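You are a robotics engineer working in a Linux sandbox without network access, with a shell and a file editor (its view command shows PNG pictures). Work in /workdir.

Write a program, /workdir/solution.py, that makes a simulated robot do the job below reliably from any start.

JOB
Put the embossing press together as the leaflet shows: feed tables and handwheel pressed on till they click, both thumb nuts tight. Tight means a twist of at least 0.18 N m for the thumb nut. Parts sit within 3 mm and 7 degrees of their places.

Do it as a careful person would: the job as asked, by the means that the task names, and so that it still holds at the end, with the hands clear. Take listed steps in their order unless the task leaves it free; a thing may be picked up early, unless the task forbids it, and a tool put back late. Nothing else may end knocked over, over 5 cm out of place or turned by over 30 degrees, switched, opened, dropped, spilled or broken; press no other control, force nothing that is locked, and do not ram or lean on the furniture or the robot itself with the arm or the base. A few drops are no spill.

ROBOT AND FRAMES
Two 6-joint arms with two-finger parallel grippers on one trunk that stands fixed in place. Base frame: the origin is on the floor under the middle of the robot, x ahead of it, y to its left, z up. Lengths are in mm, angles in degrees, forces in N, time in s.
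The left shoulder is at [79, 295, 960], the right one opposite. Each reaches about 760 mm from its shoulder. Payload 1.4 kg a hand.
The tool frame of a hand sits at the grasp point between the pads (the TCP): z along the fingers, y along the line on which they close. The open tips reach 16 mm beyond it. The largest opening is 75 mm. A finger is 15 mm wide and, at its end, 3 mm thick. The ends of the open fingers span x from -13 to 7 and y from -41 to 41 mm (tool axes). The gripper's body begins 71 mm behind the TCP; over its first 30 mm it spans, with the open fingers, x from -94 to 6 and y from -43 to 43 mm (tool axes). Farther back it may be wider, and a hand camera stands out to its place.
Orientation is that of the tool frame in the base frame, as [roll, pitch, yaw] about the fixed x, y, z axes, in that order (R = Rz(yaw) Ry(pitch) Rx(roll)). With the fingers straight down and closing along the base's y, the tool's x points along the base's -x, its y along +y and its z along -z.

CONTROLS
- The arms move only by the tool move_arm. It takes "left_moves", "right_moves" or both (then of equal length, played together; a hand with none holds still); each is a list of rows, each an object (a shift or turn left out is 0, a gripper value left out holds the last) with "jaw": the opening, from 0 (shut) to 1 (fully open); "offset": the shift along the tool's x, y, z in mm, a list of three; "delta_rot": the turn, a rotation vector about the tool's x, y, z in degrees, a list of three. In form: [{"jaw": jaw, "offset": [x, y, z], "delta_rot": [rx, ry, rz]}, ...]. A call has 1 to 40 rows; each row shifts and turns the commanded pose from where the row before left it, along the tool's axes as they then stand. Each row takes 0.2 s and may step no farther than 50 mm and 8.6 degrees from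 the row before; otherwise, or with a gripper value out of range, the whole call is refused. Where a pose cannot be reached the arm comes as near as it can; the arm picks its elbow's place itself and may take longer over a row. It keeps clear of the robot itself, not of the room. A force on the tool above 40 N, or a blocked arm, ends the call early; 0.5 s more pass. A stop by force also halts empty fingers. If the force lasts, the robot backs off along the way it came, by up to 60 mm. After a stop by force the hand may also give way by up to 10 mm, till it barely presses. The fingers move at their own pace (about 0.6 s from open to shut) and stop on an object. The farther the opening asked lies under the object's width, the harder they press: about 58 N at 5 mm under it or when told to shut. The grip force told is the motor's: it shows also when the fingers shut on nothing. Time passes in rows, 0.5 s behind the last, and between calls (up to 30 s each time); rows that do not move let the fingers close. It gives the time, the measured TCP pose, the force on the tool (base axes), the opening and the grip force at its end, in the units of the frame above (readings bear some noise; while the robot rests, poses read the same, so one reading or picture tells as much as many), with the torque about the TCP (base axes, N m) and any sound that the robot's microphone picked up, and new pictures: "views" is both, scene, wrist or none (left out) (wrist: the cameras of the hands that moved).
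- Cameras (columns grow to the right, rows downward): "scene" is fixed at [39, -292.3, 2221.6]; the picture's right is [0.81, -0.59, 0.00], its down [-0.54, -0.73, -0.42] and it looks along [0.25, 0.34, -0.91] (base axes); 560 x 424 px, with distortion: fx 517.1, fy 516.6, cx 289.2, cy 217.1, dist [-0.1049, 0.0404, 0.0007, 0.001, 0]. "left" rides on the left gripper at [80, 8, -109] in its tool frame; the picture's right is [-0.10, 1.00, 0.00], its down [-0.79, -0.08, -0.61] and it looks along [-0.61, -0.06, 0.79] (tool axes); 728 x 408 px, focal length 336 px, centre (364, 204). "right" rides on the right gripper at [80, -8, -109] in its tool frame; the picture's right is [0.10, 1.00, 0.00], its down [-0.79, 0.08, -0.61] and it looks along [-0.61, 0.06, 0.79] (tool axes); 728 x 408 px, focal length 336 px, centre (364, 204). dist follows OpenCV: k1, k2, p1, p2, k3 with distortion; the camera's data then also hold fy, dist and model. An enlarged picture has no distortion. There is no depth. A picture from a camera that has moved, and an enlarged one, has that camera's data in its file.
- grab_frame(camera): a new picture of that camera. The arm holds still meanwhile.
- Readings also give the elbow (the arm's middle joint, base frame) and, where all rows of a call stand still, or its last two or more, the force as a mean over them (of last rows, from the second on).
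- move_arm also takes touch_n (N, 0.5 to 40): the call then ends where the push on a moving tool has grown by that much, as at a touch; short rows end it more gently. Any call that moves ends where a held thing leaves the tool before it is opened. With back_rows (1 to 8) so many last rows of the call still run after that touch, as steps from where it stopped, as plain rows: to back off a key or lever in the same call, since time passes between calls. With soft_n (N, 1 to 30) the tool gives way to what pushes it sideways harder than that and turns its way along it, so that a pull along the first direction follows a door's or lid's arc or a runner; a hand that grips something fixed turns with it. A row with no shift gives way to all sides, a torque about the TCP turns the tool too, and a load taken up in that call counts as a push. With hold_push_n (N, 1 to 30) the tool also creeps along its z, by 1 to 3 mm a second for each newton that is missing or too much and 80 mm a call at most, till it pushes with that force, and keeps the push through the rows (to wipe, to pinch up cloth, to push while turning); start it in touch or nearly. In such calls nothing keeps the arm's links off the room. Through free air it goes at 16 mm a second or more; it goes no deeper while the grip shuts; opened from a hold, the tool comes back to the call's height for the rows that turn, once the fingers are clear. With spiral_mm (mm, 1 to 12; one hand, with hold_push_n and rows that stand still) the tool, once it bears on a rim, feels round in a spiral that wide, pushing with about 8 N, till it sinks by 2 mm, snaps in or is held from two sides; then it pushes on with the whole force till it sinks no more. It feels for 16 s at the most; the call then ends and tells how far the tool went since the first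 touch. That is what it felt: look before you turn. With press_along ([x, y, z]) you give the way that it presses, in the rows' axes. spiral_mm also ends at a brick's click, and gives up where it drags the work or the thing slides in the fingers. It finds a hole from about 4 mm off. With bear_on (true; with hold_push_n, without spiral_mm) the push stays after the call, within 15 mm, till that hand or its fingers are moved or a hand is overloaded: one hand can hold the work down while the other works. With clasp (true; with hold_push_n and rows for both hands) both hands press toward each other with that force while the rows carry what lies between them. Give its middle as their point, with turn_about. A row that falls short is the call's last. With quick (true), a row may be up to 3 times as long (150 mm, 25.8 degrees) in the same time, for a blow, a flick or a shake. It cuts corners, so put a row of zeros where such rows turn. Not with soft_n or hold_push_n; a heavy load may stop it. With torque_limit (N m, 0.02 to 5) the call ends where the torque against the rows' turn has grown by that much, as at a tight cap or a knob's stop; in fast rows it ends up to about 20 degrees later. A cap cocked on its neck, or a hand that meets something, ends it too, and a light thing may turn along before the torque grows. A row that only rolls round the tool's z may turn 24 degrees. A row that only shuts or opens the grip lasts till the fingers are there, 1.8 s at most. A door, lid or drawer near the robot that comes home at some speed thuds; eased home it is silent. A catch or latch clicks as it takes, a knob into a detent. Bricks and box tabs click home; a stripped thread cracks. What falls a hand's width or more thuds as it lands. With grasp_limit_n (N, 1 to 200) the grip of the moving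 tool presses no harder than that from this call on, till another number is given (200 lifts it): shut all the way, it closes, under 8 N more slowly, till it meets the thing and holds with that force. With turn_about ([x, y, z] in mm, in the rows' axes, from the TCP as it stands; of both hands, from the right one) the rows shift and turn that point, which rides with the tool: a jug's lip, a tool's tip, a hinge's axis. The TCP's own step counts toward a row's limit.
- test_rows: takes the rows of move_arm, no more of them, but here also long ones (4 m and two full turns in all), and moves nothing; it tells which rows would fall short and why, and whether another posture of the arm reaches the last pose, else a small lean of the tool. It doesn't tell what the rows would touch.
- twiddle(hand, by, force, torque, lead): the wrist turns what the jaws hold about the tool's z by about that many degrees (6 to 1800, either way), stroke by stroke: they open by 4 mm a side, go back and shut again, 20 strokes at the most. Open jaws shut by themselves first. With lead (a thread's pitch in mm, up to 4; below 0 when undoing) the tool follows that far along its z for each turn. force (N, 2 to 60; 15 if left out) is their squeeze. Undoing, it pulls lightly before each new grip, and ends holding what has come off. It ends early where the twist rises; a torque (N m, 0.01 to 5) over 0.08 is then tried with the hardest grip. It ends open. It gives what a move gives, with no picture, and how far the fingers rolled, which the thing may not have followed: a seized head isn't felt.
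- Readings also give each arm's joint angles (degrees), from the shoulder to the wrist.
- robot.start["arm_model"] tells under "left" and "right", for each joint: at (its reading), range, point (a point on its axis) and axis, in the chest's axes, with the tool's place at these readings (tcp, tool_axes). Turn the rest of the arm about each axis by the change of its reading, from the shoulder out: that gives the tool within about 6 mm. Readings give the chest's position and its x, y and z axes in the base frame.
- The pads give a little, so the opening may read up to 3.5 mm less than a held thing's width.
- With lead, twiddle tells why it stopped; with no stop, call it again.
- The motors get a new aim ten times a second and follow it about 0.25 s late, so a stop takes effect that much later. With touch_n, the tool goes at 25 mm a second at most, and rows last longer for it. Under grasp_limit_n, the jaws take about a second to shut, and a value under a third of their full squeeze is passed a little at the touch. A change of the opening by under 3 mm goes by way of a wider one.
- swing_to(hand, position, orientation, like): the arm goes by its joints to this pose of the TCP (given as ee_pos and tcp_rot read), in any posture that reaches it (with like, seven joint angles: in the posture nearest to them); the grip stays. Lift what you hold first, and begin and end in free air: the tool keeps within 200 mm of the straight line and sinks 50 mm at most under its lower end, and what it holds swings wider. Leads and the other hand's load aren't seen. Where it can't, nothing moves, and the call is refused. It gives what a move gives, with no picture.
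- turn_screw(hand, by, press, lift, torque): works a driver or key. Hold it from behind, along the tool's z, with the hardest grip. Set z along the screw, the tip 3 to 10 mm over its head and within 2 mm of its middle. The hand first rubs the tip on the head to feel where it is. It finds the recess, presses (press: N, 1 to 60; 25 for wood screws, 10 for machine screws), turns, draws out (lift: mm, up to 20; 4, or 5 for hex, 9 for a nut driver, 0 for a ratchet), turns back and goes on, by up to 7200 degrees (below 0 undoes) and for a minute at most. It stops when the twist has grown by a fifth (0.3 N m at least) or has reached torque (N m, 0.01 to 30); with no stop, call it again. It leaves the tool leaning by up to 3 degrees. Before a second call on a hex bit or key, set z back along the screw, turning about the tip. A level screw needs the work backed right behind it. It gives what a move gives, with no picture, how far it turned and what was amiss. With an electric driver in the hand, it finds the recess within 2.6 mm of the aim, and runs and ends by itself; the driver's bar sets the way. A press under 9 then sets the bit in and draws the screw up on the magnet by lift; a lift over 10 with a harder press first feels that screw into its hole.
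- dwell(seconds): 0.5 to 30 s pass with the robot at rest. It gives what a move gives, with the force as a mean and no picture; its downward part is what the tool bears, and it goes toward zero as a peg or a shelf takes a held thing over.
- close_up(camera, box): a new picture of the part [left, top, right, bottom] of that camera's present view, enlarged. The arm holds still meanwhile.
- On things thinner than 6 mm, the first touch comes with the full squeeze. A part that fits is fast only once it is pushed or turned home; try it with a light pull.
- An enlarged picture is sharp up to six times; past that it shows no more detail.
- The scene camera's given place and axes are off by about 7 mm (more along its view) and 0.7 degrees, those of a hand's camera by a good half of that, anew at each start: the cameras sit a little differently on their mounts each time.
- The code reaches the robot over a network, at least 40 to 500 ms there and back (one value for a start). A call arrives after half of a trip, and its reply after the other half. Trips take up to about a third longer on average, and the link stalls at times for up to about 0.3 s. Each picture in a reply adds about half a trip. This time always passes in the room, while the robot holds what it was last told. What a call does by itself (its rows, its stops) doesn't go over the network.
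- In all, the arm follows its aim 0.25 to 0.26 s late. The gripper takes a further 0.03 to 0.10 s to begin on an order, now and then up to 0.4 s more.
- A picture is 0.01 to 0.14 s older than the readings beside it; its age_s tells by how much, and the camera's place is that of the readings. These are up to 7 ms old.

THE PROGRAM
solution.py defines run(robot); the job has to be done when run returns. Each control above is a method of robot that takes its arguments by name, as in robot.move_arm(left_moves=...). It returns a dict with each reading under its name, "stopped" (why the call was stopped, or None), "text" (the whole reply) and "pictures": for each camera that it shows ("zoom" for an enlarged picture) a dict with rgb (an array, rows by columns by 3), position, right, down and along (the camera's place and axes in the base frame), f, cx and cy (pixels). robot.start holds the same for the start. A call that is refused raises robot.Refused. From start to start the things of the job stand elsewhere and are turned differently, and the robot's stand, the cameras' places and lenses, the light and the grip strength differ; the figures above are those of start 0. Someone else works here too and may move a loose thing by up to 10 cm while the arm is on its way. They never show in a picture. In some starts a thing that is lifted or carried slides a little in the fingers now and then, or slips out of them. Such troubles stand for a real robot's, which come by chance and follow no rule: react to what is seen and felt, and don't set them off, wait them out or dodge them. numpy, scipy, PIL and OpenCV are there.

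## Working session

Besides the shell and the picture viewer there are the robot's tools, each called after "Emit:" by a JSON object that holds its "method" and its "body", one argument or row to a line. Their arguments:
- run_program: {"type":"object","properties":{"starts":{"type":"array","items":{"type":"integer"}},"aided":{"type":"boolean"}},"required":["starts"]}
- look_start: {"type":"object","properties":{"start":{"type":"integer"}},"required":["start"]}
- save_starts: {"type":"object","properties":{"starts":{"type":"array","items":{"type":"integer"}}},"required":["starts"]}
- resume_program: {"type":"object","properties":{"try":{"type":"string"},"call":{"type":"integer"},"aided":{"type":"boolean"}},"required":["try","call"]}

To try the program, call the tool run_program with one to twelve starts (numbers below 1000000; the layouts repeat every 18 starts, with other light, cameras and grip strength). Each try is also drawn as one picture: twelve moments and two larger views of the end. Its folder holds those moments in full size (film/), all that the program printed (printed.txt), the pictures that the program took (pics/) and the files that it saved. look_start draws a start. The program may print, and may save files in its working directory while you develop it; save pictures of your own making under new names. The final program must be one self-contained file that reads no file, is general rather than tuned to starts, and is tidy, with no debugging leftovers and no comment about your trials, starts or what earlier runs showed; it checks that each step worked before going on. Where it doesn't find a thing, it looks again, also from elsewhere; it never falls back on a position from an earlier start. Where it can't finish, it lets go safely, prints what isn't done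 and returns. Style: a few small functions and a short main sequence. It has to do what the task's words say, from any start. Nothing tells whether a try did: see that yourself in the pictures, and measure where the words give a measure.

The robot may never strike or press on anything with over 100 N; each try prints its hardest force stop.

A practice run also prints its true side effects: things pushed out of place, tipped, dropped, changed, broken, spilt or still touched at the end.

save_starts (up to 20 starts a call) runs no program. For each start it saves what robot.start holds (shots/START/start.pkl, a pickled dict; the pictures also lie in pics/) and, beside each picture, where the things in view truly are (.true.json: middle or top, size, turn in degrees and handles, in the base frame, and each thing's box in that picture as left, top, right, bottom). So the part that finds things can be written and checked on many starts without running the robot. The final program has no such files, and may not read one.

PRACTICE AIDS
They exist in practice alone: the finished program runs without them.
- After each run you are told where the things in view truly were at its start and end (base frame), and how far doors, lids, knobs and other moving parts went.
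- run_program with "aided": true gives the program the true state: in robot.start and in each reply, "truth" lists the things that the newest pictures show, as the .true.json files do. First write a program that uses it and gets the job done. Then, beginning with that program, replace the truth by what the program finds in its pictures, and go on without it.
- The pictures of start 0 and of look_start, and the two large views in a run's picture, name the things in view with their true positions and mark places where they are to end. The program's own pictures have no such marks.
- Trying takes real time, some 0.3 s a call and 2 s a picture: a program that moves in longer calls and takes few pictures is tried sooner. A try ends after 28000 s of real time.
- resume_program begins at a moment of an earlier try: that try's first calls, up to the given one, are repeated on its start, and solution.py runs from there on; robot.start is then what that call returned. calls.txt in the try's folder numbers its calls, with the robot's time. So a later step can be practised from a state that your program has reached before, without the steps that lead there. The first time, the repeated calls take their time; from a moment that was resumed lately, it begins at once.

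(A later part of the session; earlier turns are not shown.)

```bash
cd /workdir && cat src/60_scene.py src/70_handling.py
```

```text
# ---------------------------------------------------------------- what is where

KIT = {"bridge": 1, "wheel": 1, "brass": 1, "table": 2, "steel": 1, "nut": 2, "block": 2}
CRADLED = ("bridge", "wheel", "brass", "steel")
WORKPLACE = np.array([440, 0, BOARD_HEIGHT])    # in front of the robot
STATIONS = [(0, -10, 150, 0), (1, -10, -210, 0), (1, 20, -120, 70), (0, 20, 120, -70), (1, -60, -30, 0), (0, -60, 0, 0),
            (1, 20, -280, -60), (0, 0, 220, 50), (1, 60, -200, 100), (0, 60, 0, -100)]   # hand, x and y on the board, yaw


class Scene:
    """The hands, and all that they have found."""

    def __init__(self, robot):
        self.hands = [Hand(robot, side) for side in ("left", "right")]
        self.board, self.frame, self.press = Part("board", None), Part("frame", None), SHAPES["frame"]
        self.loose, self.seated, self.rests, self.sightings = [], [], [], []

    def things(self, but=None):
        """The (shape, pose) of all that stands on the table."""
        parts = [part for part in (self.frame, *self.loose) if part is not but and part.grip is None and part.T is not None]
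        seated = [(part.shape, self.frame.T @ part.seat) for part in self.seated if but is not self.frame]
        return [(part.shape, part.T) for part in parts] + seated

    def obstacles(self, but=None):
        return [(SHAPES[name], self.board.T) for name in ("bench", "board", "leaflet")] + self.things(but)

    def missing(self, kind):
        return KIT[kind] - sum(part.kind == kind for part in self.loose + self.seated)

    def seat(self, part, seat):
        part.seat = seat
        self.loose.remove(part)
        self.seated.append(part)
        self.press = joined([(self.frame.shape, np.eye(4))] + [(part.shape, part.seat) for part in self.seated])

    def make_way_for(self, hand):
        self.hands[hand is self.hands[0]].park()

    def visit(self, hand, target, yaw=0, distance=400):
        """Bring a hand's camera to bear on a place; tells whether it could."""
        T = hand.viewpoint(np.array(target, float), yaw, distance)
        if T is not None:
            self.make_way_for(hand)
            hand.travel(T)
        return T is not None

    def survey(self):
        """Find the board and the frame, learn from them how far the arms misread, and find the parts."""
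        front = sum(self.calibrate(hand) for hand in self.hands)
        if self.frame.T is None or not front:
            raise Trouble("the press frame was not found")
        if front < 0:
            self.frame.T = self.frame.T @ turn("z", 180)
        self.search()
        self.rests += [(part.shape, part.T) for part in self.loose if part.kind in CRADLED]

    def calibrate(self, hand):
        """Look at the board and the frame from several sides. Gives the evidence for the frame's front."""
        for x, y, yaw in ((0, 60, 0), (60, -60, 0), (-60, 120, -40), (0, 0, 40)):
            middle = WORKPLACE if self.board.T is None else self.board.T[:3, 3]
            if self.visit(hand, middle + [x, y * hand.sign, 0], yaw * hand.sign, 450):
                found = spot_board(hand.look())
                if found.score > 0.4 and found.count > 190:
                    self.learn(hand, self.board, found)
                    if self.frame.T is not None or self.find_press(hand):
                        break
        evidence = 0
        for yaw in (-10, -95) if self.frame.T is not None else ():
            if self.visit(hand, self.frame.T[:3, 3] + 30 * UP, yaw * hand.sign, 290):
                view, found = self.sight_press(hand, 30)
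                if found.score > SURE + 0.05:
                    evidence += lettering(view, found.T)
                    self.learn(hand, self.frame, found)
        return evidence

    def learn(self, hand, landmark, found):
        """Add a sighting, and adjust the joints' biases and the landmarks to all sightings."""
        spread = np.linalg.inv(found.weight / 12 + np.eye(6) * 1e-4) + np.diag(np.repeat([1.5, np.radians(0.4)], 3) ** 2)
        self.sightings.append((hand, hand.q, landmark, inv(hand.pose) @ found.T, np.linalg.cholesky(np.linalg.inv(spread)).T))
        if landmark.T is None:
            landmark.T = found.T
        marks = [mark for mark in (self.board, self.frame) if mark.T is not None]

        def unpack(x):
            x = x.reshape(-1, 6)
            return dict(zip(self.hands, x)), {mark: nudge(mark.T, step) for mark, step in zip(marks, x[2:])}

        def misfit(x):
            bias, at = unpack(x)
            errors = [root @ gap(tool_pose(q + bias[arm], arm.shoulder) @ seen, at[mark]) for arm, q, mark, seen, root in self.sightings]
            level = [(at[mark][2] - [0, 0, 1, BOARD_HEIGHT]) / [tilt, tilt, 1, 2] for mark, tilt in zip(marks, (0.001, 0.03))]
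            return np.concatenate(errors + level + [bias[arm] / [1, 1, 1, 3, 3, 3] for arm in self.hands])

        start = np.concatenate([arm.bias for arm in self.hands] + [np.zeros(6)] * len(marks))
        bias, at = unpack(least_squares(misfit, start, x_scale="jac", max_nfev=12).x)
        for arm in self.hands:
            arm.bias = bias[arm]
        for mark in marks:
            mark.T = at[mark]

    def sight_press(self, hand, reach, focus=None):
        """A picture of the press, and its fit near where it is expected."""
        view = hand.look(apply(self.frame.T, self.press.corners if focus is None else focus), 10 + reach)
        hiding = [(part.shape, hand.pose @ part.grip) for part in self.loose if part is hand.held]
        return view, locate(view, self.press, self.frame.T, reach, hiding)

    def find_press(self, hand):
        """Search the hand's view for the press; tells whether it is there."""
        for place in blobs(hand.look(), "frame", self.board.T, (), 2):
            view = hand.look(place + box(-90, 90, -90, 90, -25, 70), 0)
            found = recognise(view, "frame", self.press, place, self.board.T, ())
            if found.score > SURE + 0.05:
                flipped = self.frame.T is not None and found.T[:3, 0] @ self.frame.T[:3, 0] < 0
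                self.frame.T = found.T @ turn("z", 180 * flipped)
                return True
        return False

    def search(self, near=None):
        """Look from one place after another until no part is missing, and again from close by where there is doubt."""
        stations, checked = [(self.hands[k], apply(self.board.T, (x, y, 0)), yaw) for k, x, y, yaw in STATIONS], []
        if near is not None:
            stations.insert(0, (self.hands[int(near[1] < 0)], [*near[:2], BOARD_HEIGHT], 0))
        for k, (hand, target, yaw) in enumerate(stations):
            if not any(map(self.missing, KIT)) or not self.visit(hand, target, yaw):
                continue
            wide = hand.look()
            doubts = [(*self.examine(hand, wide, kind, place, 1), kind)
                      for kind in KIT for place in blobs(wide, kind, self.board.T, self.things(), 8) if self.missing(kind)]
            self.rests += [(SHAPES["rest"], shift(*place[:2], BOARD_HEIGHT))
                           for place in blobs(wide, "rest", self.board.T, self.things() + self.rests, 4)]
            for trust, place, kind in sorted(doubts, key=lambda doubt: -doubt[0]):
                new = all(kind != other or np.linalg.norm(place - there) > 30 for other, there in checked)
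                if k and 0.3 < trust < 1 and new and self.missing(kind):
                    checked.append((kind, place))
                    self.look_closer(kind, place)

    def look_closer(self, kind, place):
        hands = self.hands[::1 if place[1] > 0 else -1]
        for hand, yaw in product(hands, (0, -70)):
            if self.visit(hand, place, yaw * hand.sign, 290):
                trust, place = self.examine(hand, hand.look(), kind, place, 0.8)
                if not 0.4 < trust < 0.8 or yaw:
                    return

    def examine(self, hand, wide, kind, place, enough):
        """Look at a place enlarged, and take note of a part that is clearly there. Gives the trust in it and its place."""
        shape, known = SHAPES[kind], self.things() + [(SHAPES["trunk"], LEVEL)]
        view = hand.look(place + box(-1, 1, -1, 1, -0.3, 0.3) * (shape.radius + 10), 5)
        found = recognise(view, kind, shape, place, self.board.T, known)
        hanging = floor_gap(shape, found.T, self.board.T)
        T = raised_along_sight(view, found.T, -hanging)
        if abs(hanging) > 22 or clearance(shape, T, self.things(), 1) < -3:
            return 0, place
        trust = belief(view, kind, found, known, board_colour(wide, self.board.T))
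        if kind == "wheel":
            T, square = cap_outward(view, T)
            trust = trust if square > 0.3 else min(trust, 0.7)
        if trust >= enough:
            self.loose.append(Part(kind, T))
        return trust, apply(T, shape.middle)


# ---------------------------------------------------------------- picking and placing

def plan_seating(scene, part, seats, limit):
    """The cheapest move of a part straight into one of these seats."""
    kind, frame = KINDS[part.kind], scene.frame.T
    way, goals = frame[:3, :3] @ kind.way, np.array([frame @ seat @ stance for seat in seats for stance in kind.stances])
    lifts = [way * height for height in (kind.release, kind.release + 12, kind.entry + 14)]
    prices = dict.fromkeys(scene.hands, 0)
    for hand in prices if part.kind == "nut" else ():
        lengths = np.repeat([len(stroke(hand, frame @ seat)) for seat in seats], len(kind.stances))
        prices[hand] = np.where(lengths > 9, ((29 - lengths) / 3) ** 2, np.inf)
    move = plan_move(part, working_grasps(part.kind), goals, prices, lifts, scene.obstacles(part), limit, kind.roll)
    move.seat = move.hand and inv(frame) @ move.goal
    return move


def free_spots(scene, part, count=6):
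    """Bare places on the board, some way apart, those easiest to reach first."""
    spots = apply(scene.board.T, list(product(range(-80, 81, 20), range(-240, 241, 20), [0])))
    taken = np.vstack([apply(T, shape.points[::3]) for shape, T in scene.things(part) + scene.rests])
    room = np.linalg.norm(spots[:, None, :2] - taken[:, :2], axis=2).min(1) - part.shape.radius
    room = np.minimum(room, np.linalg.norm(spots - scene.frame.T[:3, 3], axis=1) - 85 - part.shape.radius)
    cost = (45 - room).clip(min=0) * 6 + np.linalg.norm(spots[:, :2] - [340, 0], axis=1)
    chosen = []
    for k in np.argsort(cost):
        if room[k] > 10 and len(chosen) < count and all(np.linalg.norm(spots[k] - spot) > 50 for spot in chosen):
            chosen.append(spots[k])
    return chosen


def layings(scene, part, rests):
    """Poses in which a part may be laid on the board."""
    yaw = np.degrees(np.arctan2(scene.frame.T[1, 0], scene.frame.T[0, 0]))
    return [moved(lying(part.shape, turn("z", yaw + aside) @ rest, 0), spot)
            for spot, aside, rest in product(free_spots(scene, part), (0, 60, -60), rests)]


def plan_staging(scene, part, seats):
    """The cheapest move of a part to a bare place from which it can go in, or failing that onto another side."""
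    kind, goals, prices, start = KINDS[part.kind], [], [], part.T
    tips = [LEVEL] + [turn(axis, degrees) for axis in "xy" for degrees in (14, -14) if start[2, 2] < 0.5]
    for part.T in layings(scene, part, [LEVEL]):
        onward = plan_seating(scene, part, seats, 18).cost
        for tip, stance in product(tips, kind.stances) if onward < np.inf else ():
            goals.append(moved(lying(part.shape, pose(R=part.T[:3, :3]) @ tip @ stance, 0), [*part.T[:2, 3], scene.board.T[2, 3]]))
            prices.append(onward + 3 * (tip is not LEVEL))
    part.T = start
    if start[2, 2] < -0.5:
        sides = layings(scene, part, [turn(axis, degrees) for axis in "xy" for degrees in (100, -100)])
        goals, prices = goals + sides, prices + [40] * len(sides)
    if not goals:
        return Move()
    return plan_move(part, grasps(part.kind), np.array(goals), dict.fromkeys(scene.hands, prices), [0 * UP, 30 * UP],
                     scene.obstacles(part))


def choose(scene, kind, seats):
    """The next move for a part of this kind: straight in if that is comfortable, else by way of the board."""
    parts = [part for part in scene.loose if part.kind == kind]
    for plan in (lambda part: plan_seating(scene, part, seats, 13), lambda part: plan_staging(scene, part, seats),
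                 lambda part: plan_seating(scene, part, seats, np.inf)):
        move = min(map(plan, parts), key=lambda move: move.cost, default=Move())
        if move.hand:
            return move
    raise Lost(parts[0], f"no {kind} can be reached") if parts else Trouble(f"no {kind} was found")


def look_before_picking(scene, move):
    """Measure from close by where a part lies. Small parts may prove to lie on another side than it seemed."""
    part, known = move.part, scene.things(move.part)
    view = move.hand.look(apply(move.start, part.shape.corners), 35)
    found = locate(view, part.shape, move.start, 18, known, (10, 10, 8, 5, 5, 8))
    if part.shape.radius < 25:
        other = recognise(view, part.kind, part.shape, found.T[:3, 3], scene.board.T, known)
        if merit(view, part.shape, other, known) > 1.12 * merit(view, part.shape, found, known):
            found = other
    if found.score < SURE or merit(view, part.shape, found, known) < 0.5 * LOOKS[part.kind].clear:
        raise Lost(part, f"the {part.kind} is not where it was")
    part.T = min((found.T @ stance for stance in KINDS[part.kind].stances[:4 * (part.kind == "block") or 1]),
                 key=lambda T: apart(T, move.start)[1])
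    distance, degrees = apart(part.T, move.start)
    if distance > 17 or degrees > 14:
        part.T = raised_along_sight(view, part.T, max(0, -floor_gap(part.shape, part.T, scene.board.T)))
        raise Trouble(f"the {part.kind} lies otherwise than it seemed")


def pick(scene, move):
    """Take a part and make sure that it is held."""
    hand, part, grasp = move.hand, move.part, move.grasp
    across = (move.start @ grasp.take)[:3, 1]
    way = unit(UP - across * across[2])
    scene.make_way_for(hand)
    hand.descend(moved(move.start @ grasp.take, way * HOVER), grasp.opening)
    look_before_picking(scene, move)
    hand.land(part.T @ grasp.take, 2, way, up=10, side=1, tolerance=2)
    hand.jaws(0)
    if not -3.5 < hand.width - grasp.width < 2:
        hand.jaws(grasp.opening)
        raise Lost(part, f"the fingers missed the {part.kind}")
    part.grip, hand.held = inv(grasp.T), part
    part.grip[[0, 2], 3] = (inv(hand.pose) @ part.T)[[0, 2], 3]
    return way


def lift(hand, way):
    hand.glide([moved(hand.pose, way * 24)], 6)
    hand.rise()


def let_go(hand, opening):
    """Hand the weight over, open, and draw the fingers out straight."""
    part, hand.held = hand.held, None
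    part.T, part.grip, here = hand.pose @ part.grip, None, hand.pose
    hand.glide([here] * 3)
    hand.jaws(opening)
    hand.glide([moved(here, UP * 30)], 4)


def put_down(hand, goal):
    """Set the held part on the board."""
    tool = goal @ inv(hand.held.grip)
    hand.descend(moved(tool, UP * 8))
    hand.glide([moved(tool, -UP * 3)], 2)
    part = hand.held
    let_go(hand, min(75, hand.width + 14))
    part.T = goal


def frame_discomfort(T):
    """How awkward it is for the arms to work on a frame that stands so. Best the stub points ahead and to the right."""
    skew = (np.degrees(np.arctan2(T[1, 0], T[0, 0])) + 150) % 180 - 90
    return (max(0, T[0, 3] - 385) / 40) ** 2 + ((T[1, 3] - 15) / 70) ** 2 + (max(0, abs(skew) - 15) / 15) ** 2 + (T[1, 0] > 0)


def plan_carry(scene):
    """The move and the path that bring the frame to a handier place, if there is one."""
    frame, others = scene.frame, scene.things(scene.frame) + scene.rests
    goals = [scene.board.T @ shift(x, y, 0.8) @ turn("z", yaw)
             for x, y, yaw in product(range(-70, 71, 14), range(-168, 169, 14), (-90, -75, -60, -45, 105, 120, 135))]
    costs = [frame_discomfort(T) + np.dot(apart(T, frame.T), (0.004, 0.008)) for T in goals]
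    choice = frame_discomfort(frame.T) - 1.5, None, None
    for k in np.argsort(costs):
        if costs[k] >= choice[0]:
            break
        room = clearance(frame.shape, goals[k], others, 45)
        cost = costs[k] + ((45 - room) / 16) ** 2
        if room > 8 and cost < choice[0] - 0.2:
            move = plan_move(frame, working_grasps("frame"), goals[k][None], dict.fromkeys(scene.hands, 0), [0 * UP, 30 * UP],
                             scene.obstacles(frame))
            for height in (8, 25, 42, 60) if move.hand else ():
                path = [moved(T, UP * height) for T in [frame.T, *between(frame.T, goals[k], 11, 6)]]
                if (move.hand.margin(np.array(path) @ move.grasp.T).min() > 3
                        and all(clearance(frame.shape, T, others, 6) >= 6 for T in path[1:])):
                    choice = cost, move, path
                    break
    return choice[1:]


def set_frame_down(scene, hand):
    """Lower the frame onto the board where it hangs, and let go. The arm stalls when the board takes the weight."""
    T = hand.pose @ scene.frame.grip
    with suppress(Trouble):
        hand.glide([moved(hand.pose, UP * min(0, scene.board.T[2, 3] - 1.5 - T[2, 3]))], 5)
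    let_go(hand, hand.width + KINDS["frame"].slack)


def position_frame(scene):
    """Stand the frame where both arms reach all its seats."""
    move, path = plan_carry(scene)
    if move:
        hand = move.hand
        pick(scene, move)
        tools = [T @ inv(scene.frame.grip) for T in path]
        tools[0] = moved(hand.pose, path[0][:3, 3] - move.start[:3, 3])
        with suppress(Trouble):
            hand.glide([hand.pose, hand.pose, tools[0], *tools, moved(tools[-1], move.goal[:3, 3] - path[-1][:3, 3])], 12, 7)
        set_frame_down(scene, hand)
        refind_press(scene, hand)


def refind_press(scene, hand):
    """Look for the press where it was, and then all over the board."""
    for arm, yaw, distance in ((hand, 0, 290), *product(scene.hands, (-10, -70), [400])):
        if scene.visit(arm, scene.frame.T[:3, 3] + 30 * UP, yaw * arm.sign, distance):
            found = scene.sight_press(arm, 25)[1]
            if found.score > SURE + 0.05:
                scene.frame.T = found.T
                return
            if scene.find_press(arm):
                return
    raise Trouble("the press was not found")
```

```bash
cd /workdir && cat src/80_fitting.py src/90_main.py
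```

```text
# ---------------------------------------------------------------- putting parts in

TIGHT = 0.42        # N m as read at the wrist, whose own friction is up to 0.1
LIGHT_GRIP = 8      # N: enough to run a nut down, too little to strip it
ASIDE = [(0, 0), (1.2, 0), (-1.2, 0), (0, 1.2), (0, -1.2), (2.4, 0), (-2.4, 0), (0, 0)]


class Fitting:
    """A held part on its way into its seat."""

    def __init__(self, scene, move):
        self.scene, self.hand, self.part, self.grasp, self.seat = scene, move.hand, move.part, move.grasp, move.seat
        self.kind = KINDS[self.part.kind]

    @property
    def way(self):
        return self.scene.frame.T[:3, :3] @ self.kind.way

    def place(self, height):
        """The part's pose at a height over its seat."""
        return moved(self.scene.frame.T @ self.seat, self.way * height)

    def tool(self, height):
        return self.place(height) @ inv(self.part.grip)

    def height(self, T=None):
        """How far a pose, or else the held part, is from the seat along the way in."""
        return gap(self.hand.pose @ self.part.grip if T is None else T, self.place(0))[:3] @ self.way

    def gauge(self, reach=5):
        """Measure in one picture how the part sits in the fingers and where the press stands."""
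        scene, hand, shape = self.scene, self.hand, self.part.shape
        press, held, axes = [(scene.press, scene.frame.T)], hand.pose @ self.part.grip, hand.pose[:3, :3]
        view = hand.look(np.vstack([apply(held, shape.corners), apply(scene.frame.T, box(-60, 60, -50, 50, 12, 70))]), reach)
        starts = [(0, 0, 0), (2.5, 2, 0), (-2.5, -2, 0), (2, -2.5, 0), (-2, 2.5, 0)] + [(0, 0, 7), (0, 0, -7)] * (reach > 8)
        found = best(fit(view, shape, nudge(held, np.r_[axes @ (x, 0, z), axes[:, 1] * np.radians(tilt)]), (3, 1, 3, 1.5, 6, 2.5),
                         axes, press, (8, 4, 2, 1.2), expected=held) for x, z, tilt in starts)
        frame = locate(view, scene.press, scene.frame.T, reach, [(shape, found.T)])
        if found.score < 0.4 or frame.score < 0.4:
            raise Trouble(f"the {self.part.kind} can't be made out over the press")
        self.part.grip, scene.frame.T = inv(hand.pose) @ found.T, frame.T

    def approach(self):
        """Bring the part to just short of the press."""
        near = self.kind.entry + 13
        self.hand.descend(moved(self.tool(near), UP * 25 * (1 - self.way[2])))
        self.gauge(18)
        if self.hand.margin(self.tool(self.kind.release)) < 1:
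            raise Trouble(f"the {self.part.kind} has shifted in the fingers")

    def hover(self, goal):
        """Come to a pose that depends on the measurements, until these agree."""
        for _ in range(3):
            self.hand.land(goal(), 3, self.way, up=6)
            self.gauge()
            miss = gap(goal(), self.hand.pose)[:3]
            if np.linalg.norm(miss - self.way * (miss @ self.way)) < 1:
                return

    def back_out(self, height):
        self.hand.glide([moved(self.hand.pose, self.way * max(0, height - self.height()))], 4)

    def peck(self, asides=ASIDE):
        """Lower the part lightly, a little to one side each time that it meets the rim. Yields each time that it is in."""
        for ahead, across in asides:
            y = self.hand.pose[:3, 1]
            aside = ahead * np.cross(self.way, y) + across * y
            self.hover(lambda: moved(self.tool(self.kind.entry + 2.5), aside))
            self.hand.glide([moved(self.tool(self.kind.sunk - 3), aside)], 2, push=-1.5 * self.way)
            if self.height() < self.kind.sunk:
                yield
            self.back_out(self.kind.entry + 3)
        raise Trouble(f"the {self.part.kind} does not go in")

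    def dip(self):
        """Lead a roller in with its near end low, so that its collars find their way between the uprights."""
        def dipped(height, back, degrees=6):
            T = self.place(height)
            near = T[:3, 0] * np.sign(T[:3, 0] @ self.hand.pose[:3, 0])
            end = T[:3, 3] + 43 * near
            return pose(end - back * near) @ spin(np.cross(UP, near) * np.radians(degrees)) @ pose(-end) @ self.tool(height)

        entry = self.kind.entry
        for _ in range(3):
            self.hover(lambda: dipped(entry + 2, 3))
            self.hand.glide([dipped(entry - 8, 3), dipped(entry - 9, -2.5)], 2)
            self.hand.glide([dipped(entry - 20, -2, 4), self.tool(self.kind.release + 1)], 4)
            self.gauge()
            if self.height() < self.kind.release + 6 and apart(self.hand.pose, self.tool(0))[1] < 4:
                return
            self.back_out(entry + 6)
        raise Trouble(f"the {self.part.kind} roller does not go in")

    def clicked(self):
        return self.hand.heard.rfind("snap") > self.hand.heard.rfind("pop")

    def press(self, forces):
        """Push harder and harder until it clicks."""
        here = self.hand.pose
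        for force in forces:
            if not self.clicked():
                self.hand.glide([here] * 3, push=-force * self.way, rest=1)

    def release(self):
        let_go(self.hand, min(75, self.grasp.width + self.kind.slack))

    def sight(self, expected, doubt=(2, 2, 3, 2, 2, 2), reach=5, focus=None):
        """Look at the press and at the part that has been let go in it."""
        scene, before = self.scene, self.scene.frame.T
        view, frame = scene.sight_press(self.hand, reach, focus)
        if frame.score > 0.4:
            scene.frame.T = frame.T
        T = scene.frame.T @ inv(before) @ expected
        return best(fit(view, self.part.shape, moved(T, self.way * up) @ stance, doubt, screens=[(scene.press, scene.frame.T)])
                    for up, stance in product((0, 3), [turn("z", a) for a in (0, 10, 20)] if self.part.kind == "nut" else [LEVEL]))

    def confirm(self):
        """See that the part sits in its place."""
        found = self.sight(self.place(0), (2, 2, 3, 2, 2, 10 if self.part.kind == "nut" else 2))
        if found.score < 0.35:
            raise Lost(self.part, f"the {self.part.kind} is not in the press")
        self.part.T = found.T
        if apart(found.T, self.place(0))[0] > 3:
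            raise Trouble(f"the {self.part.kind} does not sit right")
        self.scene.seat(self.part, self.seat)


def fit_table(job):
    """Lower it into its pocket, and click it home from above with the fingertips."""
    next(job.peck())
    top = moved(job.tool(0), UP * 20.2)
    job.release()
    for _ in range(2):
        if not job.clicked():
            job.hand.jaws(6)
            job.hand.land(moved(top, UP * 4), 2, tolerance=1.5)
            job.hand.glide([top], 2)
            job.press((3, 6, 9, 13, 18))
            job.hand.glide([moved(top, UP * 20)], 4)
    job.hand.jaws(job.grasp.opening)
    job.part.T = job.place(1)
    if not job.clicked():
        raise Trouble("the feed table does not click")


def fit_roller(job):
    job.dip()
    job.release()


def fit_loosely(job):
    """A bearing block or the bridge."""
    for _ in job.peck():
        job.hand.glide([job.tool(job.kind.release)], 4)
        if job.height() < job.kind.release + 4:
            return job.release()


def fit_wheel(job):
    """Slide it onto the stub and push until it clicks."""
    for _ in job.peck():
        job.hand.glide([job.tool(0)], 2)
        job.press((3, 6, 9, 13, 18))
        if job.clicked():
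            return job.release()


class Wrench:
    """A hand that turns a nut on its stud, stroke by stroke."""

    def __init__(self, job):
        self.job, self.hand, self.height = job, job.hand, job.height()

    def stroke(self, grip):
        """The longest reachable run of tool poses round the stud, clockwise."""
        tools = np.array([self.job.place(self.height) @ turn("z", -yaw) @ grip for yaw in np.arange(0, 720, 7.5)])
        reachable = np.r_[False, self.hand.margin(tools) > 6, False]
        runs = np.flatnonzero(np.diff(reachable)).reshape(-1, 2)
        return list(tools[slice(*runs[np.diff(runs).argmax()])])

    def rest_of(self, stroke):
        """The poses of a stroke that lie ahead of the hand."""
        return [T for T in stroke if self.hand.solve(T)[5] > self.hand.q[5] + 2]

    def start(self):
        """Turn the nut that is still held, and pull lightly to see whether the thread has taken it."""
        job, hand = self.job, self.hand
        hand.glide(self.rest_of(self.stroke(inv(job.part.grip))), 20, 8, push=-1.5 * UP, rest=1)
        here = hand.pose
        hand.glide([moved(here, 4 * UP)], 2, push=1.5 * UP, rest=1)
        if hand.pose[2, 3] - here[2, 3] > 2.5:
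            hand.glide([moved(here, 8 * UP)])
            hand.glide([moved(T, 8 * UP) for T in self.stroke(inv(job.part.grip))[:1:-1]], 20, 8)
            return False
        hand.glide([here] * 2)
        hand.held = job.part.grip = None
        return True

    def wind_back(self):
        """Open, go back to the start of a stroke and look how high the nut stands; tells how far it has sunk."""
        job, hand, grip = self.job, self.hand, turn("y", -15) @ DOWN @ shift(z=-10)
        hand.jaws(job.grasp.width + job.kind.slack)
        stroke = self.stroke(grip)
        hand.glide([T for T in stroke[::-1] if hand.solve(T)[5] < hand.q[5]] or stroke[:1], 20, 8)
        hand.trim += 0.5 * (hand.solve(stroke[0]) - hand.q)
        found = job.sight(job.place(self.height), (0.5, 0.5, 3, 2, 2, 10), 8, apply(job.seat, box(-35, 35, -35, 35, -40, 15)))
        if found.score < 0.4:
            raise Lost(job.part, "the thumb nut is off its stud")
        before, self.height, job.part.T = self.height, job.height(found.T), found.T
        self.turn = self.stroke(grip)
        hand.glide(self.turn[:1] * 2)
        return before - self.height

    def run_down(self):
        self.hand.jaws(0, LIGHT_GRIP)
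        self.hand.glide(self.turn[1:], 20, 8, push=-UP, rest=1)

    def tighten(self):
        """Turn slowly with the full grip; tells whether the twist came up."""
        hand, stud = self.hand, self.job.place(0)
        hand.jaws(0)
        for _ in range(60):
            degrees = np.clip((TIGHT + 0.05 - hand.torque[2]) / np.radians(STIFFNESS[5] / 1000), 0.7, 2.5)
            hand.follow([stud @ turn("z", -degrees) @ inv(stud) @ hand.aim], rest=1)
            if hand.torque[2] > TIGHT:
                hand.glide([hand.pose] * 2)
                return True
        return False


def fit_nut(job):
    """Start it on its thread, run it down with a light grip, and tighten it by measure."""
    wrench = next(wrench for wrench in (Wrench(job) for _ in job.peck()) if wrench.start())
    for _ in range(22):
        sunk = wrench.wind_back()
        if sunk > 0.3 or wrench.height > 2:
            wrench.run_down()
        elif wrench.tighten():
            job.hand.jaws(job.grasp.width + job.kind.slack)
            return job.hand.glide([moved(job.hand.pose, 30 * UP)], 4)
    raise Trouble("the thumb nut does not get tight")


# ---------------------------------------------------------------- the job

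def both(seat):
    return [seat, turn("z", 180) @ seat]


STEPS = [("table", "feed tables", fit_table, both(shift(0, 37.1, 27.5))),
         ("steel", "steel roller", fit_roller, [shift(z=30.2)]),
         ("block", "bearing blocks", fit_loosely, both(shift(50, 0, 44.7))),
         ("brass", "brass roller", fit_roller, [shift(z=59.2)]),
         ("bridge", "bridge bar", fit_loosely, [shift(z=77.2)]),
         ("nut", "thumb nuts", fit_nut, both(shift(50, 13.5, 95.2))),
         ("wheel", "handwheel", fit_wheel, [shift(75, 0, 30.2)])]


def free_hands(scene):
    """Lay down whatever is still held, and lift the hands clear."""
    for hand in scene.hands:
        part = hand.held
        if part and hand.width < min(KINDS[part.kind].widths.values()) - 6:
            hand.held = part.grip = None
            scene.loose.remove(part)
        elif part is scene.frame:
            set_frame_down(scene, hand)
        elif part:
            hand.glide([moved(hand.pose, 12 * (scene.frame.T[:3, :3] @ KINDS[part.kind].way))])
            goals = np.array([T @ stance for T in layings(scene, part, [LEVEL]) for stance in KINDS[part.kind].stances])
            tools = goals @ inv(part.grip)
            _, k = roomiest(hand, tools, strain(hand, tools, [0 * UP, 30 * UP]), np.inf, [0 * UP], (round(hand.width) + 14,), scene.obstacles())
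            put_down(hand, goals[k])
        hand.rise()


def recover(scene, trouble):
    """Get back to a state that is known."""
    print("Trouble:", trouble)
    hand = min(scene.hands, key=lambda hand: hand.parked)
    where = hand.pose[:3, 3]
    if isinstance(trouble, Lost) and trouble.part in scene.loose:
        scene.loose.remove(trouble.part)
    free_hands(scene)
    refind_press(scene, hand)
    scene.search(where)


def install(scene, kind, procedure, seats):
    """One move: a part of this kind goes into a free seat, or to where it can be taken better."""
    move = choose(scene, kind, seats)
    lift(move.hand, pick(scene, move))
    if move.seat is None:
        return put_down(move.hand, move.goal)
    move.hand.heard = ""
    job = Fitting(scene, move)
    job.approach()
    procedure(job)
    job.confirm()


def persist(scene, action, done, tries=10):
    """Repeat an action until it has done its work, with a recovery after each trouble."""
    trouble = None
    for _ in range(tries):
        try:
            if trouble:
                recover(scene, trouble)
            trouble = None
            if not done():
                action()
            if done():
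                return
        except Trouble as error:
            trouble = error
    raise trouble or Trouble("too many tries")


def run(robot):
    scene, todo = Scene(robot), list(STEPS)

    def free(seats):
        return [seat for seat in seats if all(apart(seat, part.seat)[0] > 5 for part in scene.seated)]

    try:
        scene.survey()
        for kind, _, procedure, seats in STEPS:
            if kind in ("table", "steel"):
                persist(scene, lambda: position_frame(scene), lambda: plan_carry(scene)[0] is None, 3)
            persist(scene, lambda: install(scene, kind, procedure, free(seats)), lambda: not free(seats))
            todo.pop(0)
        print("The press is put together.")
    except Trouble as trouble:
        print(f"Not done: {', '.join(step[1] for step in todo)} ({trouble}).")
        free_hands(scene)
    for hand in scene.hands:
        hand.park()
```

```bash
cd /workdir && for f in dev/dbg.py dev/e4.py dev/x.sh dev/build.sh dev/smoke.py dev/sum.sh dev/ed.py dev/t4.py dev/t6.py; do echo "=== $f"; cat $f; done
```

```text
=== dev/dbg.py


import pickle, time, os, traceback
np.set_printoptions(precision=1, suppress=True, linewidth=190)
LOG = open("log.txt", "w")
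START = int(os.getcwd().split("start")[-1]) if "start" in os.getcwd() else 0
NOW, TRUTH, COUNT, CALLS, SC = [0.0], {}, [0], [0], []
NAMES = {'press frame': 'frame', 'steel roller': 'steel', 'brass roller': 'brass', 'bearing block': 'block', 'bridge bar': 'bridge', 'feed table': 'table', 'thumb nut': 'nut', 'handwheel': 'wheel', 'grey kit board': 'board'}
def log(*a): print(f"{NOW[0]:6.0f} #{CALLS[0]}", *[round(float(x), 2) if isinstance(x, (float, np.floating)) else x for x in a], file=LOG, flush=True)
def six(g): return np.r_[g[:3], np.degrees(g[3:])]
def ypr(T): return np.r_[T[:3, 3], np.degrees(np.arctan2(T[1, 0], T[0, 0])), np.degrees(np.arccos(np.clip(T[2, 2], -1, 1)))]
def true(kind, T):
    c = apply(T, SHAPES[kind].corners); c = (c.min(0) + c.max(0)) / 2
    L = TRUTH.get(kind)
    if not L: return ""
    t = min(L, key=lambda t: np.linalg.norm(c - t["centre"]))
    return f"true{t['centre']} y{t['yaw']} t{t['tilt']} err{c - t['centre']}"
def rel(kind, T, F):
    """measured minus true, of a part relative to the frame, in the frame's axes"""
    if not TRUTH.get(kind) or not TRUTH.get("frame"): return ""
    mid = lambda k, T: (apply(T, SHAPES[k].corners).min(0) + apply(T, SHAPES[k].corners).max(0)) / 2
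    c, f = mid(kind, T), mid("frame", F); tf = TRUTH["frame"][0]
    t = min(TRUTH[kind], key=lambda t: np.linalg.norm(c - f - np.array(t["centre"]) + tf["centre"]))
    yaw = np.degrees(np.arctan2(F[1, 0], F[0, 0])); yaw += (tf["yaw"] - yaw + 90) % 180 - 90
    return f"relerr{(c - f) @ F[:3, :3] - (np.array(t['centre']) - tf['centre']) @ turn('z', yaw)[:3, :3]}"
def draw(view, items, tag, **extra):
    im = view.rgb[:, :, ::-1].copy()
    for i, (shape, T) in enumerate(items):
        for u in view.edges(shape, T, [x for j, x in enumerate(items) if j != i])[1]:
            cv2.circle(im, (int(round(u[0] * 8)), int(round(u[1] * 8))), 4, [(0, 0, 255), (0, 255, 0), (0, 255, 255)][i % 3], -1, cv2.LINE_AA, 3)
    COUNT[0] += 1
    name = f"o{COUNT[0]:03d}_{tag}"
    cv2.imwrite(name + ".jpg", im[::-1, ::-1], [1, 90])
    sc = SC[0]
    pickle.dump(dict(png=cv2.imencode(".png", view.rgb)[1], f=view.f, cx=view.centre[0] + .5, cy=view.centre[1] + .5, eye=view.eye, tool=view.screens[0][1], width=view.width,
                     items=[T for _, T in items], board=sc.board.T, frame=sc.frame.T, loose=[(p.kind, p.T, p.grip) for p in sc.loose], seated=[(p.kind, p.seat) for p in sc.seated],
                     truth=dict(TRUTH), **extra), open(name + ".pkl", "wb"))
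    return name
class Proxy:
    def __init__(self, robot): self.r, self.start, self.Refused = robot, robot.start, robot.Refused; self.take(robot.start)
    def take(self, reply):
        NOW[0] = reply.get("t", NOW[0]); new = {}
        for t in reply.get("truth") or []:
            if t["name"] in NAMES: new.setdefault(NAMES[t["name"]], []).append(t)
        TRUTH.update(new)
        for line in reply["text"].splitlines():
            if line.startswith("heard") or "out of reach" in line: log("   !!", line[:150])
        if reply.get("stopped"): log("   !! stopped", reply["stopped"])
        return reply
    def __getattr__(self, name):
        def call(**k):
            CALLS[0] += 1
            try: return self.take(getattr(self.r, name)(**k))
            except self.Refused as e: log("   !! refused", name, e); raise
        return call
def wrap(owner, name):
    def deco(f):
        old = owner[name] if isinstance(owner, dict) else getattr(owner, name)
        new = lambda *a, **k: f(old, *a, **k)
        owner.__setitem__(name, new) if isinstance(owner, dict) else setattr(owner, name, new)
    return deco
G = globals(); LAST = [None]
def kind_of(shape): return next((k for k, s in SHAPES.items() if s is shape), "frame")
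@wrap(Scene, "__init__")
def _(old, self, robot): SC.append(self); old(self, Proxy(robot))
@wrap(Hand, "look")
def _(old, self, points=None, *a):
    v = LAST[0] = old(self, points, *a); v.width = self.width
    if points is None: log("look", self.side, draw(v, SC[0].things(), "wide"), self.q)
    return v
@wrap(G, "spot_board")
def _(old, view):
    f = old(view); log("board", f.score, f.count, ypr(f.T), true("board", f.T)); return f
@wrap(G, "recognise")
def _(old, view, name, shape, place, board, known):
    t = time.process_time(); f = old(view, name, shape, place, board, known)
    log("recognise", name, place, "->", f.score, f.count, ypr(f.T), true(name, f.T), draw(view, [(shape, f.T)], "r_" + name, place=place, score=f.score), f"{time.process_time() - t:.1f}s"); return f
@wrap(G, "belief")
def _(old, *a):
    r = old(*a)
    if r > 0.25: log("   plausible", r)
    return r
@wrap(Scene, "look_closer")
def _(old, self, kind, place): log("CLOSER", kind, place); old(self, kind, place)
@wrap(G, "locate")
def _(old, view, shape, T, reach, screens=(), *a):
    t = time.process_time(); f = old(view, shape, T, reach, screens, *a); k = kind_of(shape)
    log("locate", k, reach, f.score, f.count, "moved", six(gap(f.T, T)), true(k, f.T), draw(view, [(shape, f.T), *(screens if k == "frame" else [])], "l_" + k, start=T, reach=reach), f"{time.process_time() - t:.1f}s"); return f
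@wrap(G, "lettering")
def _(old, *a):
    r = old(*a); log("   lettering", r); return r
@wrap(Scene, "learn")
def _(old, self, hand, *a):
    old(self, hand, *a); log("   learn", hand.side, hand.bias, "board", ypr(self.board.T), "frame", self.frame.T is not None and ypr(self.frame.T))
@wrap(Scene, "search")
def _(old, self, *a):
    old(self, *a)
    for p in self.loose: log("   have", p.kind, ypr(p.T))
    log("   frame", ypr(self.frame.T), "rests", [T[:2, 3] for _, T in self.rests], "missing", [k for k in KIT if self.missing(k)])
def show(m): return f"{m.part.kind} {m.hand.side} cost {m.cost:.1f} w{m.grasp.width} tilt{m.grasp.tilt} skew{m.grasp.skew} from {ypr(m.start)} to {ypr(m.goal)} {'SEAT' if m.seat is not None else 'STAGE'}"
@wrap(G, "pick")
def _(old, scene, move):
    log("PICK", show(move)); r = old(scene, move); h = move.hand
    log("   held width", h.width, "grip", six(gap(h.held.grip, inv(move.grasp.T))), "q", h.q); return r
@wrap(G, "plan_carry")
def _(old, scene):
    t = time.process_time(); r = old(scene); log("plan_carry", ypr(scene.frame.T), r[0] and show(r[0]), f"{time.process_time() - t:.1f}s"); return r
@wrap(G, "recover")
def _(old, scene, trouble):
    log("TROUBLE", trouble, "|", " < ".join(f.name for f in traceback.extract_tb(trouble.__traceback__)[::-1] if f.name not in ("<lambda>", "_"))); old(scene, trouble)
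@wrap(Fitting, "gauge")
def _(old, self, *a):
    g = self.part.grip
    try: old(self, *a)
    finally:
        T = self.hand.pose @ self.part.grip; F = self.scene.frame.T
        log("  gauge", self.part.kind, "grip moved", six(gap(self.part.grip, g)), "in seat axes", six(gap(inv(F) @ T, self.seat)), rel(self.part.kind, T, F), "w", self.hand.width)
@wrap(Fitting, "height")
def _(old, self, *a):
    r = old(self, *a); log("    height", r); return r
@wrap(Fitting, "sight")
def _(old, self, *a):
    f = old(self, *a); F = self.scene.frame.T
    log("  sight", self.part.kind, f.score, f.count, "merit", merit(LAST[0], self.part.shape, f, [(self.scene.press, F)]), "in seat axes", six(gap(inv(F) @ f.T, self.seat)), rel(self.part.kind, f.T, F), draw(LAST[0], [(self.part.shape, f.T)], "s_" + self.part.kind)); return f
@wrap(Scene, "seat")
def _(old, self, part, seat): old(self, part, seat); log("SEATED", part.kind)
@wrap(Hand, "land")
def _(old, self, T, *a, **k):
    try: old(self, T, *a, **k)
    finally: log("    land", self.side, six(gap(T, self.pose)))
@wrap(Hand, "follow")
def _(old, self, aims=(), opening=None, rest=0, **k):
    r = old(self, aims, opening, rest, **k)
    if VERBOSE[0]: log("      f", len(aims), opening, "tq", np.round(self.torque, 2).tolist(), "z", self.pose[2, 3], "roll", self.q[5], "lag", six(gap(self.aim, self.read)), "w", self.width)
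    return r
VERBOSE = [False]
=== dev/e4.py

@wrap(Hand, "glide")
def _(old, self, goals, step=3, swing=3, push=(0, 0, 0), **k):
    r = old(self, goals, step, swing, push, **k)
    if self.held is SC[0].frame:
        log("      carry miss", six(gap(goals[-1], self.pose)), "lag", six(gap(self.aim, self.read)), "w", self.width)
    return r
@wrap(G, "fit_nut")
def _(old, job):
    VERBOSE[0] = True
    try: old(job)
    finally: VERBOSE[0] = False
STEPS[5] = ("nut", "thumb nuts", fit_nut, STEPS[5][3])
@wrap(G, "run")
def _(old, robot):
    import builtins
    G["print"] = lambda *a, **k: None if a[0] == "Trouble:" else builtins.print(*a, **k)
    try: old(robot)
    except Exception: log(traceback.format_exc()); print("crash")
=== dev/x.sh
#!/bin/bash
# solution.py = whole program + logging + experiment files
cd /workdir; cat src/[0-9]*.py > dev/lib.py; cat dev/lib.py dev/dbg.py "$@" > solution.py; python3 -m py_compile solution.py
=== dev/build.sh
#!/bin/bash
# dev/lib.py = library only; solution.py = library + given experiment (or the real main)
cd /workdir; cat src/[0-8]*.py > dev/lib.py; cat dev/lib.py ${1:-src/90_main.py} > solution.py
=== dev/smoke.py
"""offline smoke test: a fake robot that replays the start pictures"""
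import pickle,runpy,os,sys
os.makedirs('/tmp/smoke_start0',exist_ok=True); os.chdir('/tmp/smoke_start0')
class Done(BaseException): pass
class R:
    class Refused(Exception): pass
    start=pickle.load(open('/workdir/shots/0/start.pkl','rb')); n=0
    def __getattr__(s,name):
        def f(**k):
            s.n+=1
            if s.n>14: raise Done
            r=dict(s.start); r['stopped']=None; r['pictures']=dict(r['pictures'],zoom=r['pictures'][k.get('camera','left')]); return r
        return f
try: runpy.run_path('/workdir/solution.py')['run'](R())
except Done: print('smoke ok')
=== dev/sum.sh
#!/bin/bash
# one line per start: events
for d in $(ls -d /workdir/runs/$1_start* | sort -V); do
python3 - $d <<'P'
import sys,re
out=[];t=0
for l in open(sys.argv[1]+'/log.txt'):
    m=re.match(r'\s*(\d+) #(\d+) (.*)',l)
    if not m:
        if 'Error' in l: out.append('CRASH '+l.strip()[:100])
        continue
    t,c,x=m.groups()
    if x.startswith('SEATED'): out.append(x[7:9].upper())
    elif x.startswith('PICK'):
        if 'STAGE' in x: out.append('>'+x[5:7])
    elif x.startswith('TROUBLE'): out.append(f'[#{c} '+re.sub(r'the |stopped in row \d+ \(\w+ hand\): |; .*','',x[8:].split(' | ')[0])[:48]+']')
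    elif x.startswith('CLOSER'): out.append('?'+x[7:9])
    elif 'heard' in x and re.search('thud|crack|pop',x): out.append('!'+re.search('thud|crack|pop',x).group(0)+'#'+c)
print(sys.argv[1].split('start')[1],f'{t}s',' '.join(out))
P
done
=== dev/ed.py
import glob
def sub(a,b,n=1):
    hits=[f for f in sorted(glob.glob('/workdir/src/*.py')) if a in open(f).read()]
    assert len(hits)==1 and open(hits[0]).read().count(a)==n,(a[:80],hits)
    s=open(hits[0]).read(); open(hits[0],'w').write(s.replace(a,b))
def cut(a,z,b):
    """replace from a up to (not including) z"""
    hits=[f for f in sorted(glob.glob('/workdir/src/*.py')) if a in open(f).read()]
    assert len(hits)==1,(a,hits); s=open(hits[0]).read(); assert s.count(a)==1,a
    i=s.index(a); j=s.index(z,i+1) if z else len(s); open(hits[0],'w').write(s[:i]+b+s[j:])
=== dev/t4.py
"""offline: whole plan on true layouts"""
from t2 import layout
from t1 import *
def sim(s,rng,flip=False):
    H,B,F,P=layout(s,rng); r,_=load(s); sc=Scene(r); sc.board.T=B; sc.frame.T=F; sc.loose=P; t=time.time()
    sc.rests=[(SHAPES['rest'],B@shift(75,-195))]
    out=[f'{s:2d} {F[:2,3].round()} d{frame_discomfort(F):.1f}']
    for kind,_,_,seats in STEPS:
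        m,path=plan_carry(sc) if kind in('table','steel') else (None,None)
        if m:
            sc.frame.T=m.goal; out.append(f'CARRY {m.hand.side[0]}{m.grasp.tilt} c{m.cost:.1f} {m.goal[:2,3].round()} y{np.degrees(np.arctan2(m.goal[1,0],m.goal[0,0])):.0f} d{frame_discomfort(m.goal):.1f} room{clearance(SHAPES["frame"],m.goal,sc.things(sc.frame)+sc.rests,45):.0f} h{path[0][2,3]-F[2,3]:.0f} ({time.time()-t:.0f}s)')
        for i in range(7):
            free=[x for x in seats if all(apart(x,p.seat)[0]>5 for p in sc.seated)]
            if not free: break
            try: m=choose(sc,kind,free)
            except Trouble as e: out.append('FAIL '+kind); sc.seat([p for p in sc.loose if p.kind==kind][0],free[0]); continue
            out.append(f'{kind[:2]}{">" if m.seat is None else " "}{m.hand.side[0]}{m.cost:.0f}')
            if m.seat is None: m.part.T=moved(lying(m.part.shape,turn('z',np.degrees(np.arctan2(m.goal[1,0],m.goal[0,0]))),766),[*m.goal[:2,3],0]) if abs(m.goal[2,2])>.9 else m.goal
            else: sc.seat(m.part,m.seat)
    print('|'.join(out),round(time.time()-t),flush=True)
for s in map(int,sys.argv[1:]): sim(s,np.random.default_rng(s))
=== dev/t6.py
"""offline: saved views"""
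import sys,pickle,glob,time,re; sys.path.insert(0,'/workdir/dev')
from lib import *
np.set_printoptions(precision=2,suppress=True,linewidth=190)
def view_of(f):
    d=pickle.load(open(f,'rb')); d['rgb']=cv2.imdecode(d['png'],1)
    return View(d,d['eye'],[(gripper_shape(round(d['width'])),d['tool'])]),d
def known(d):
    K=[(SHAPES['frame'],d['frame'])] if d['frame'] is not None else []
    return K+[(SHAPES[k],T) for k,T,g in d['loose'] if g is None]+[(SHAPES[k],d['frame']@s) for k,s in d['seated']]
def err(d,kind,T):
    c=apply(T,SHAPES[kind].corners); c=(c.min(0)+c.max(0))/2
    return min([c-t['centre'] for t in d['truth'].get(kind,[])] or [np.full(3,99.)],key=np.linalg.norm)
def dots(v,items,tag=''):
    im=v.rgb[:,:,::-1].copy()
    for i,(shape,T) in enumerate(items):
        for u in v.edges(shape,T)[1]: cv2.circle(im,(int(u[0]*8),int(u[1]*8)),5,[(0,0,255),(0,255,0),(0,255,255)][i%3],-1,cv2.LINE_AA,3)
    im=im[::-1,::-1].copy(); cv2.putText(im,tag,(3,22),0,0.8,(0,0,255),2); return im
def sheet(ims,cols,sc,out='/workdir/dev/a.png'):
    ims=[cv2.resize(i,(int(728*sc),int(408*sc)),interpolation=cv2.INTER_AREA) for i in ims]; ims+=[ims[0]*0]*(-len(ims)%cols)
    cv2.imwrite(out,np.vstack([np.hstack(ims[i:i+cols]) for i in range(0,len(ims),cols)]))
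```

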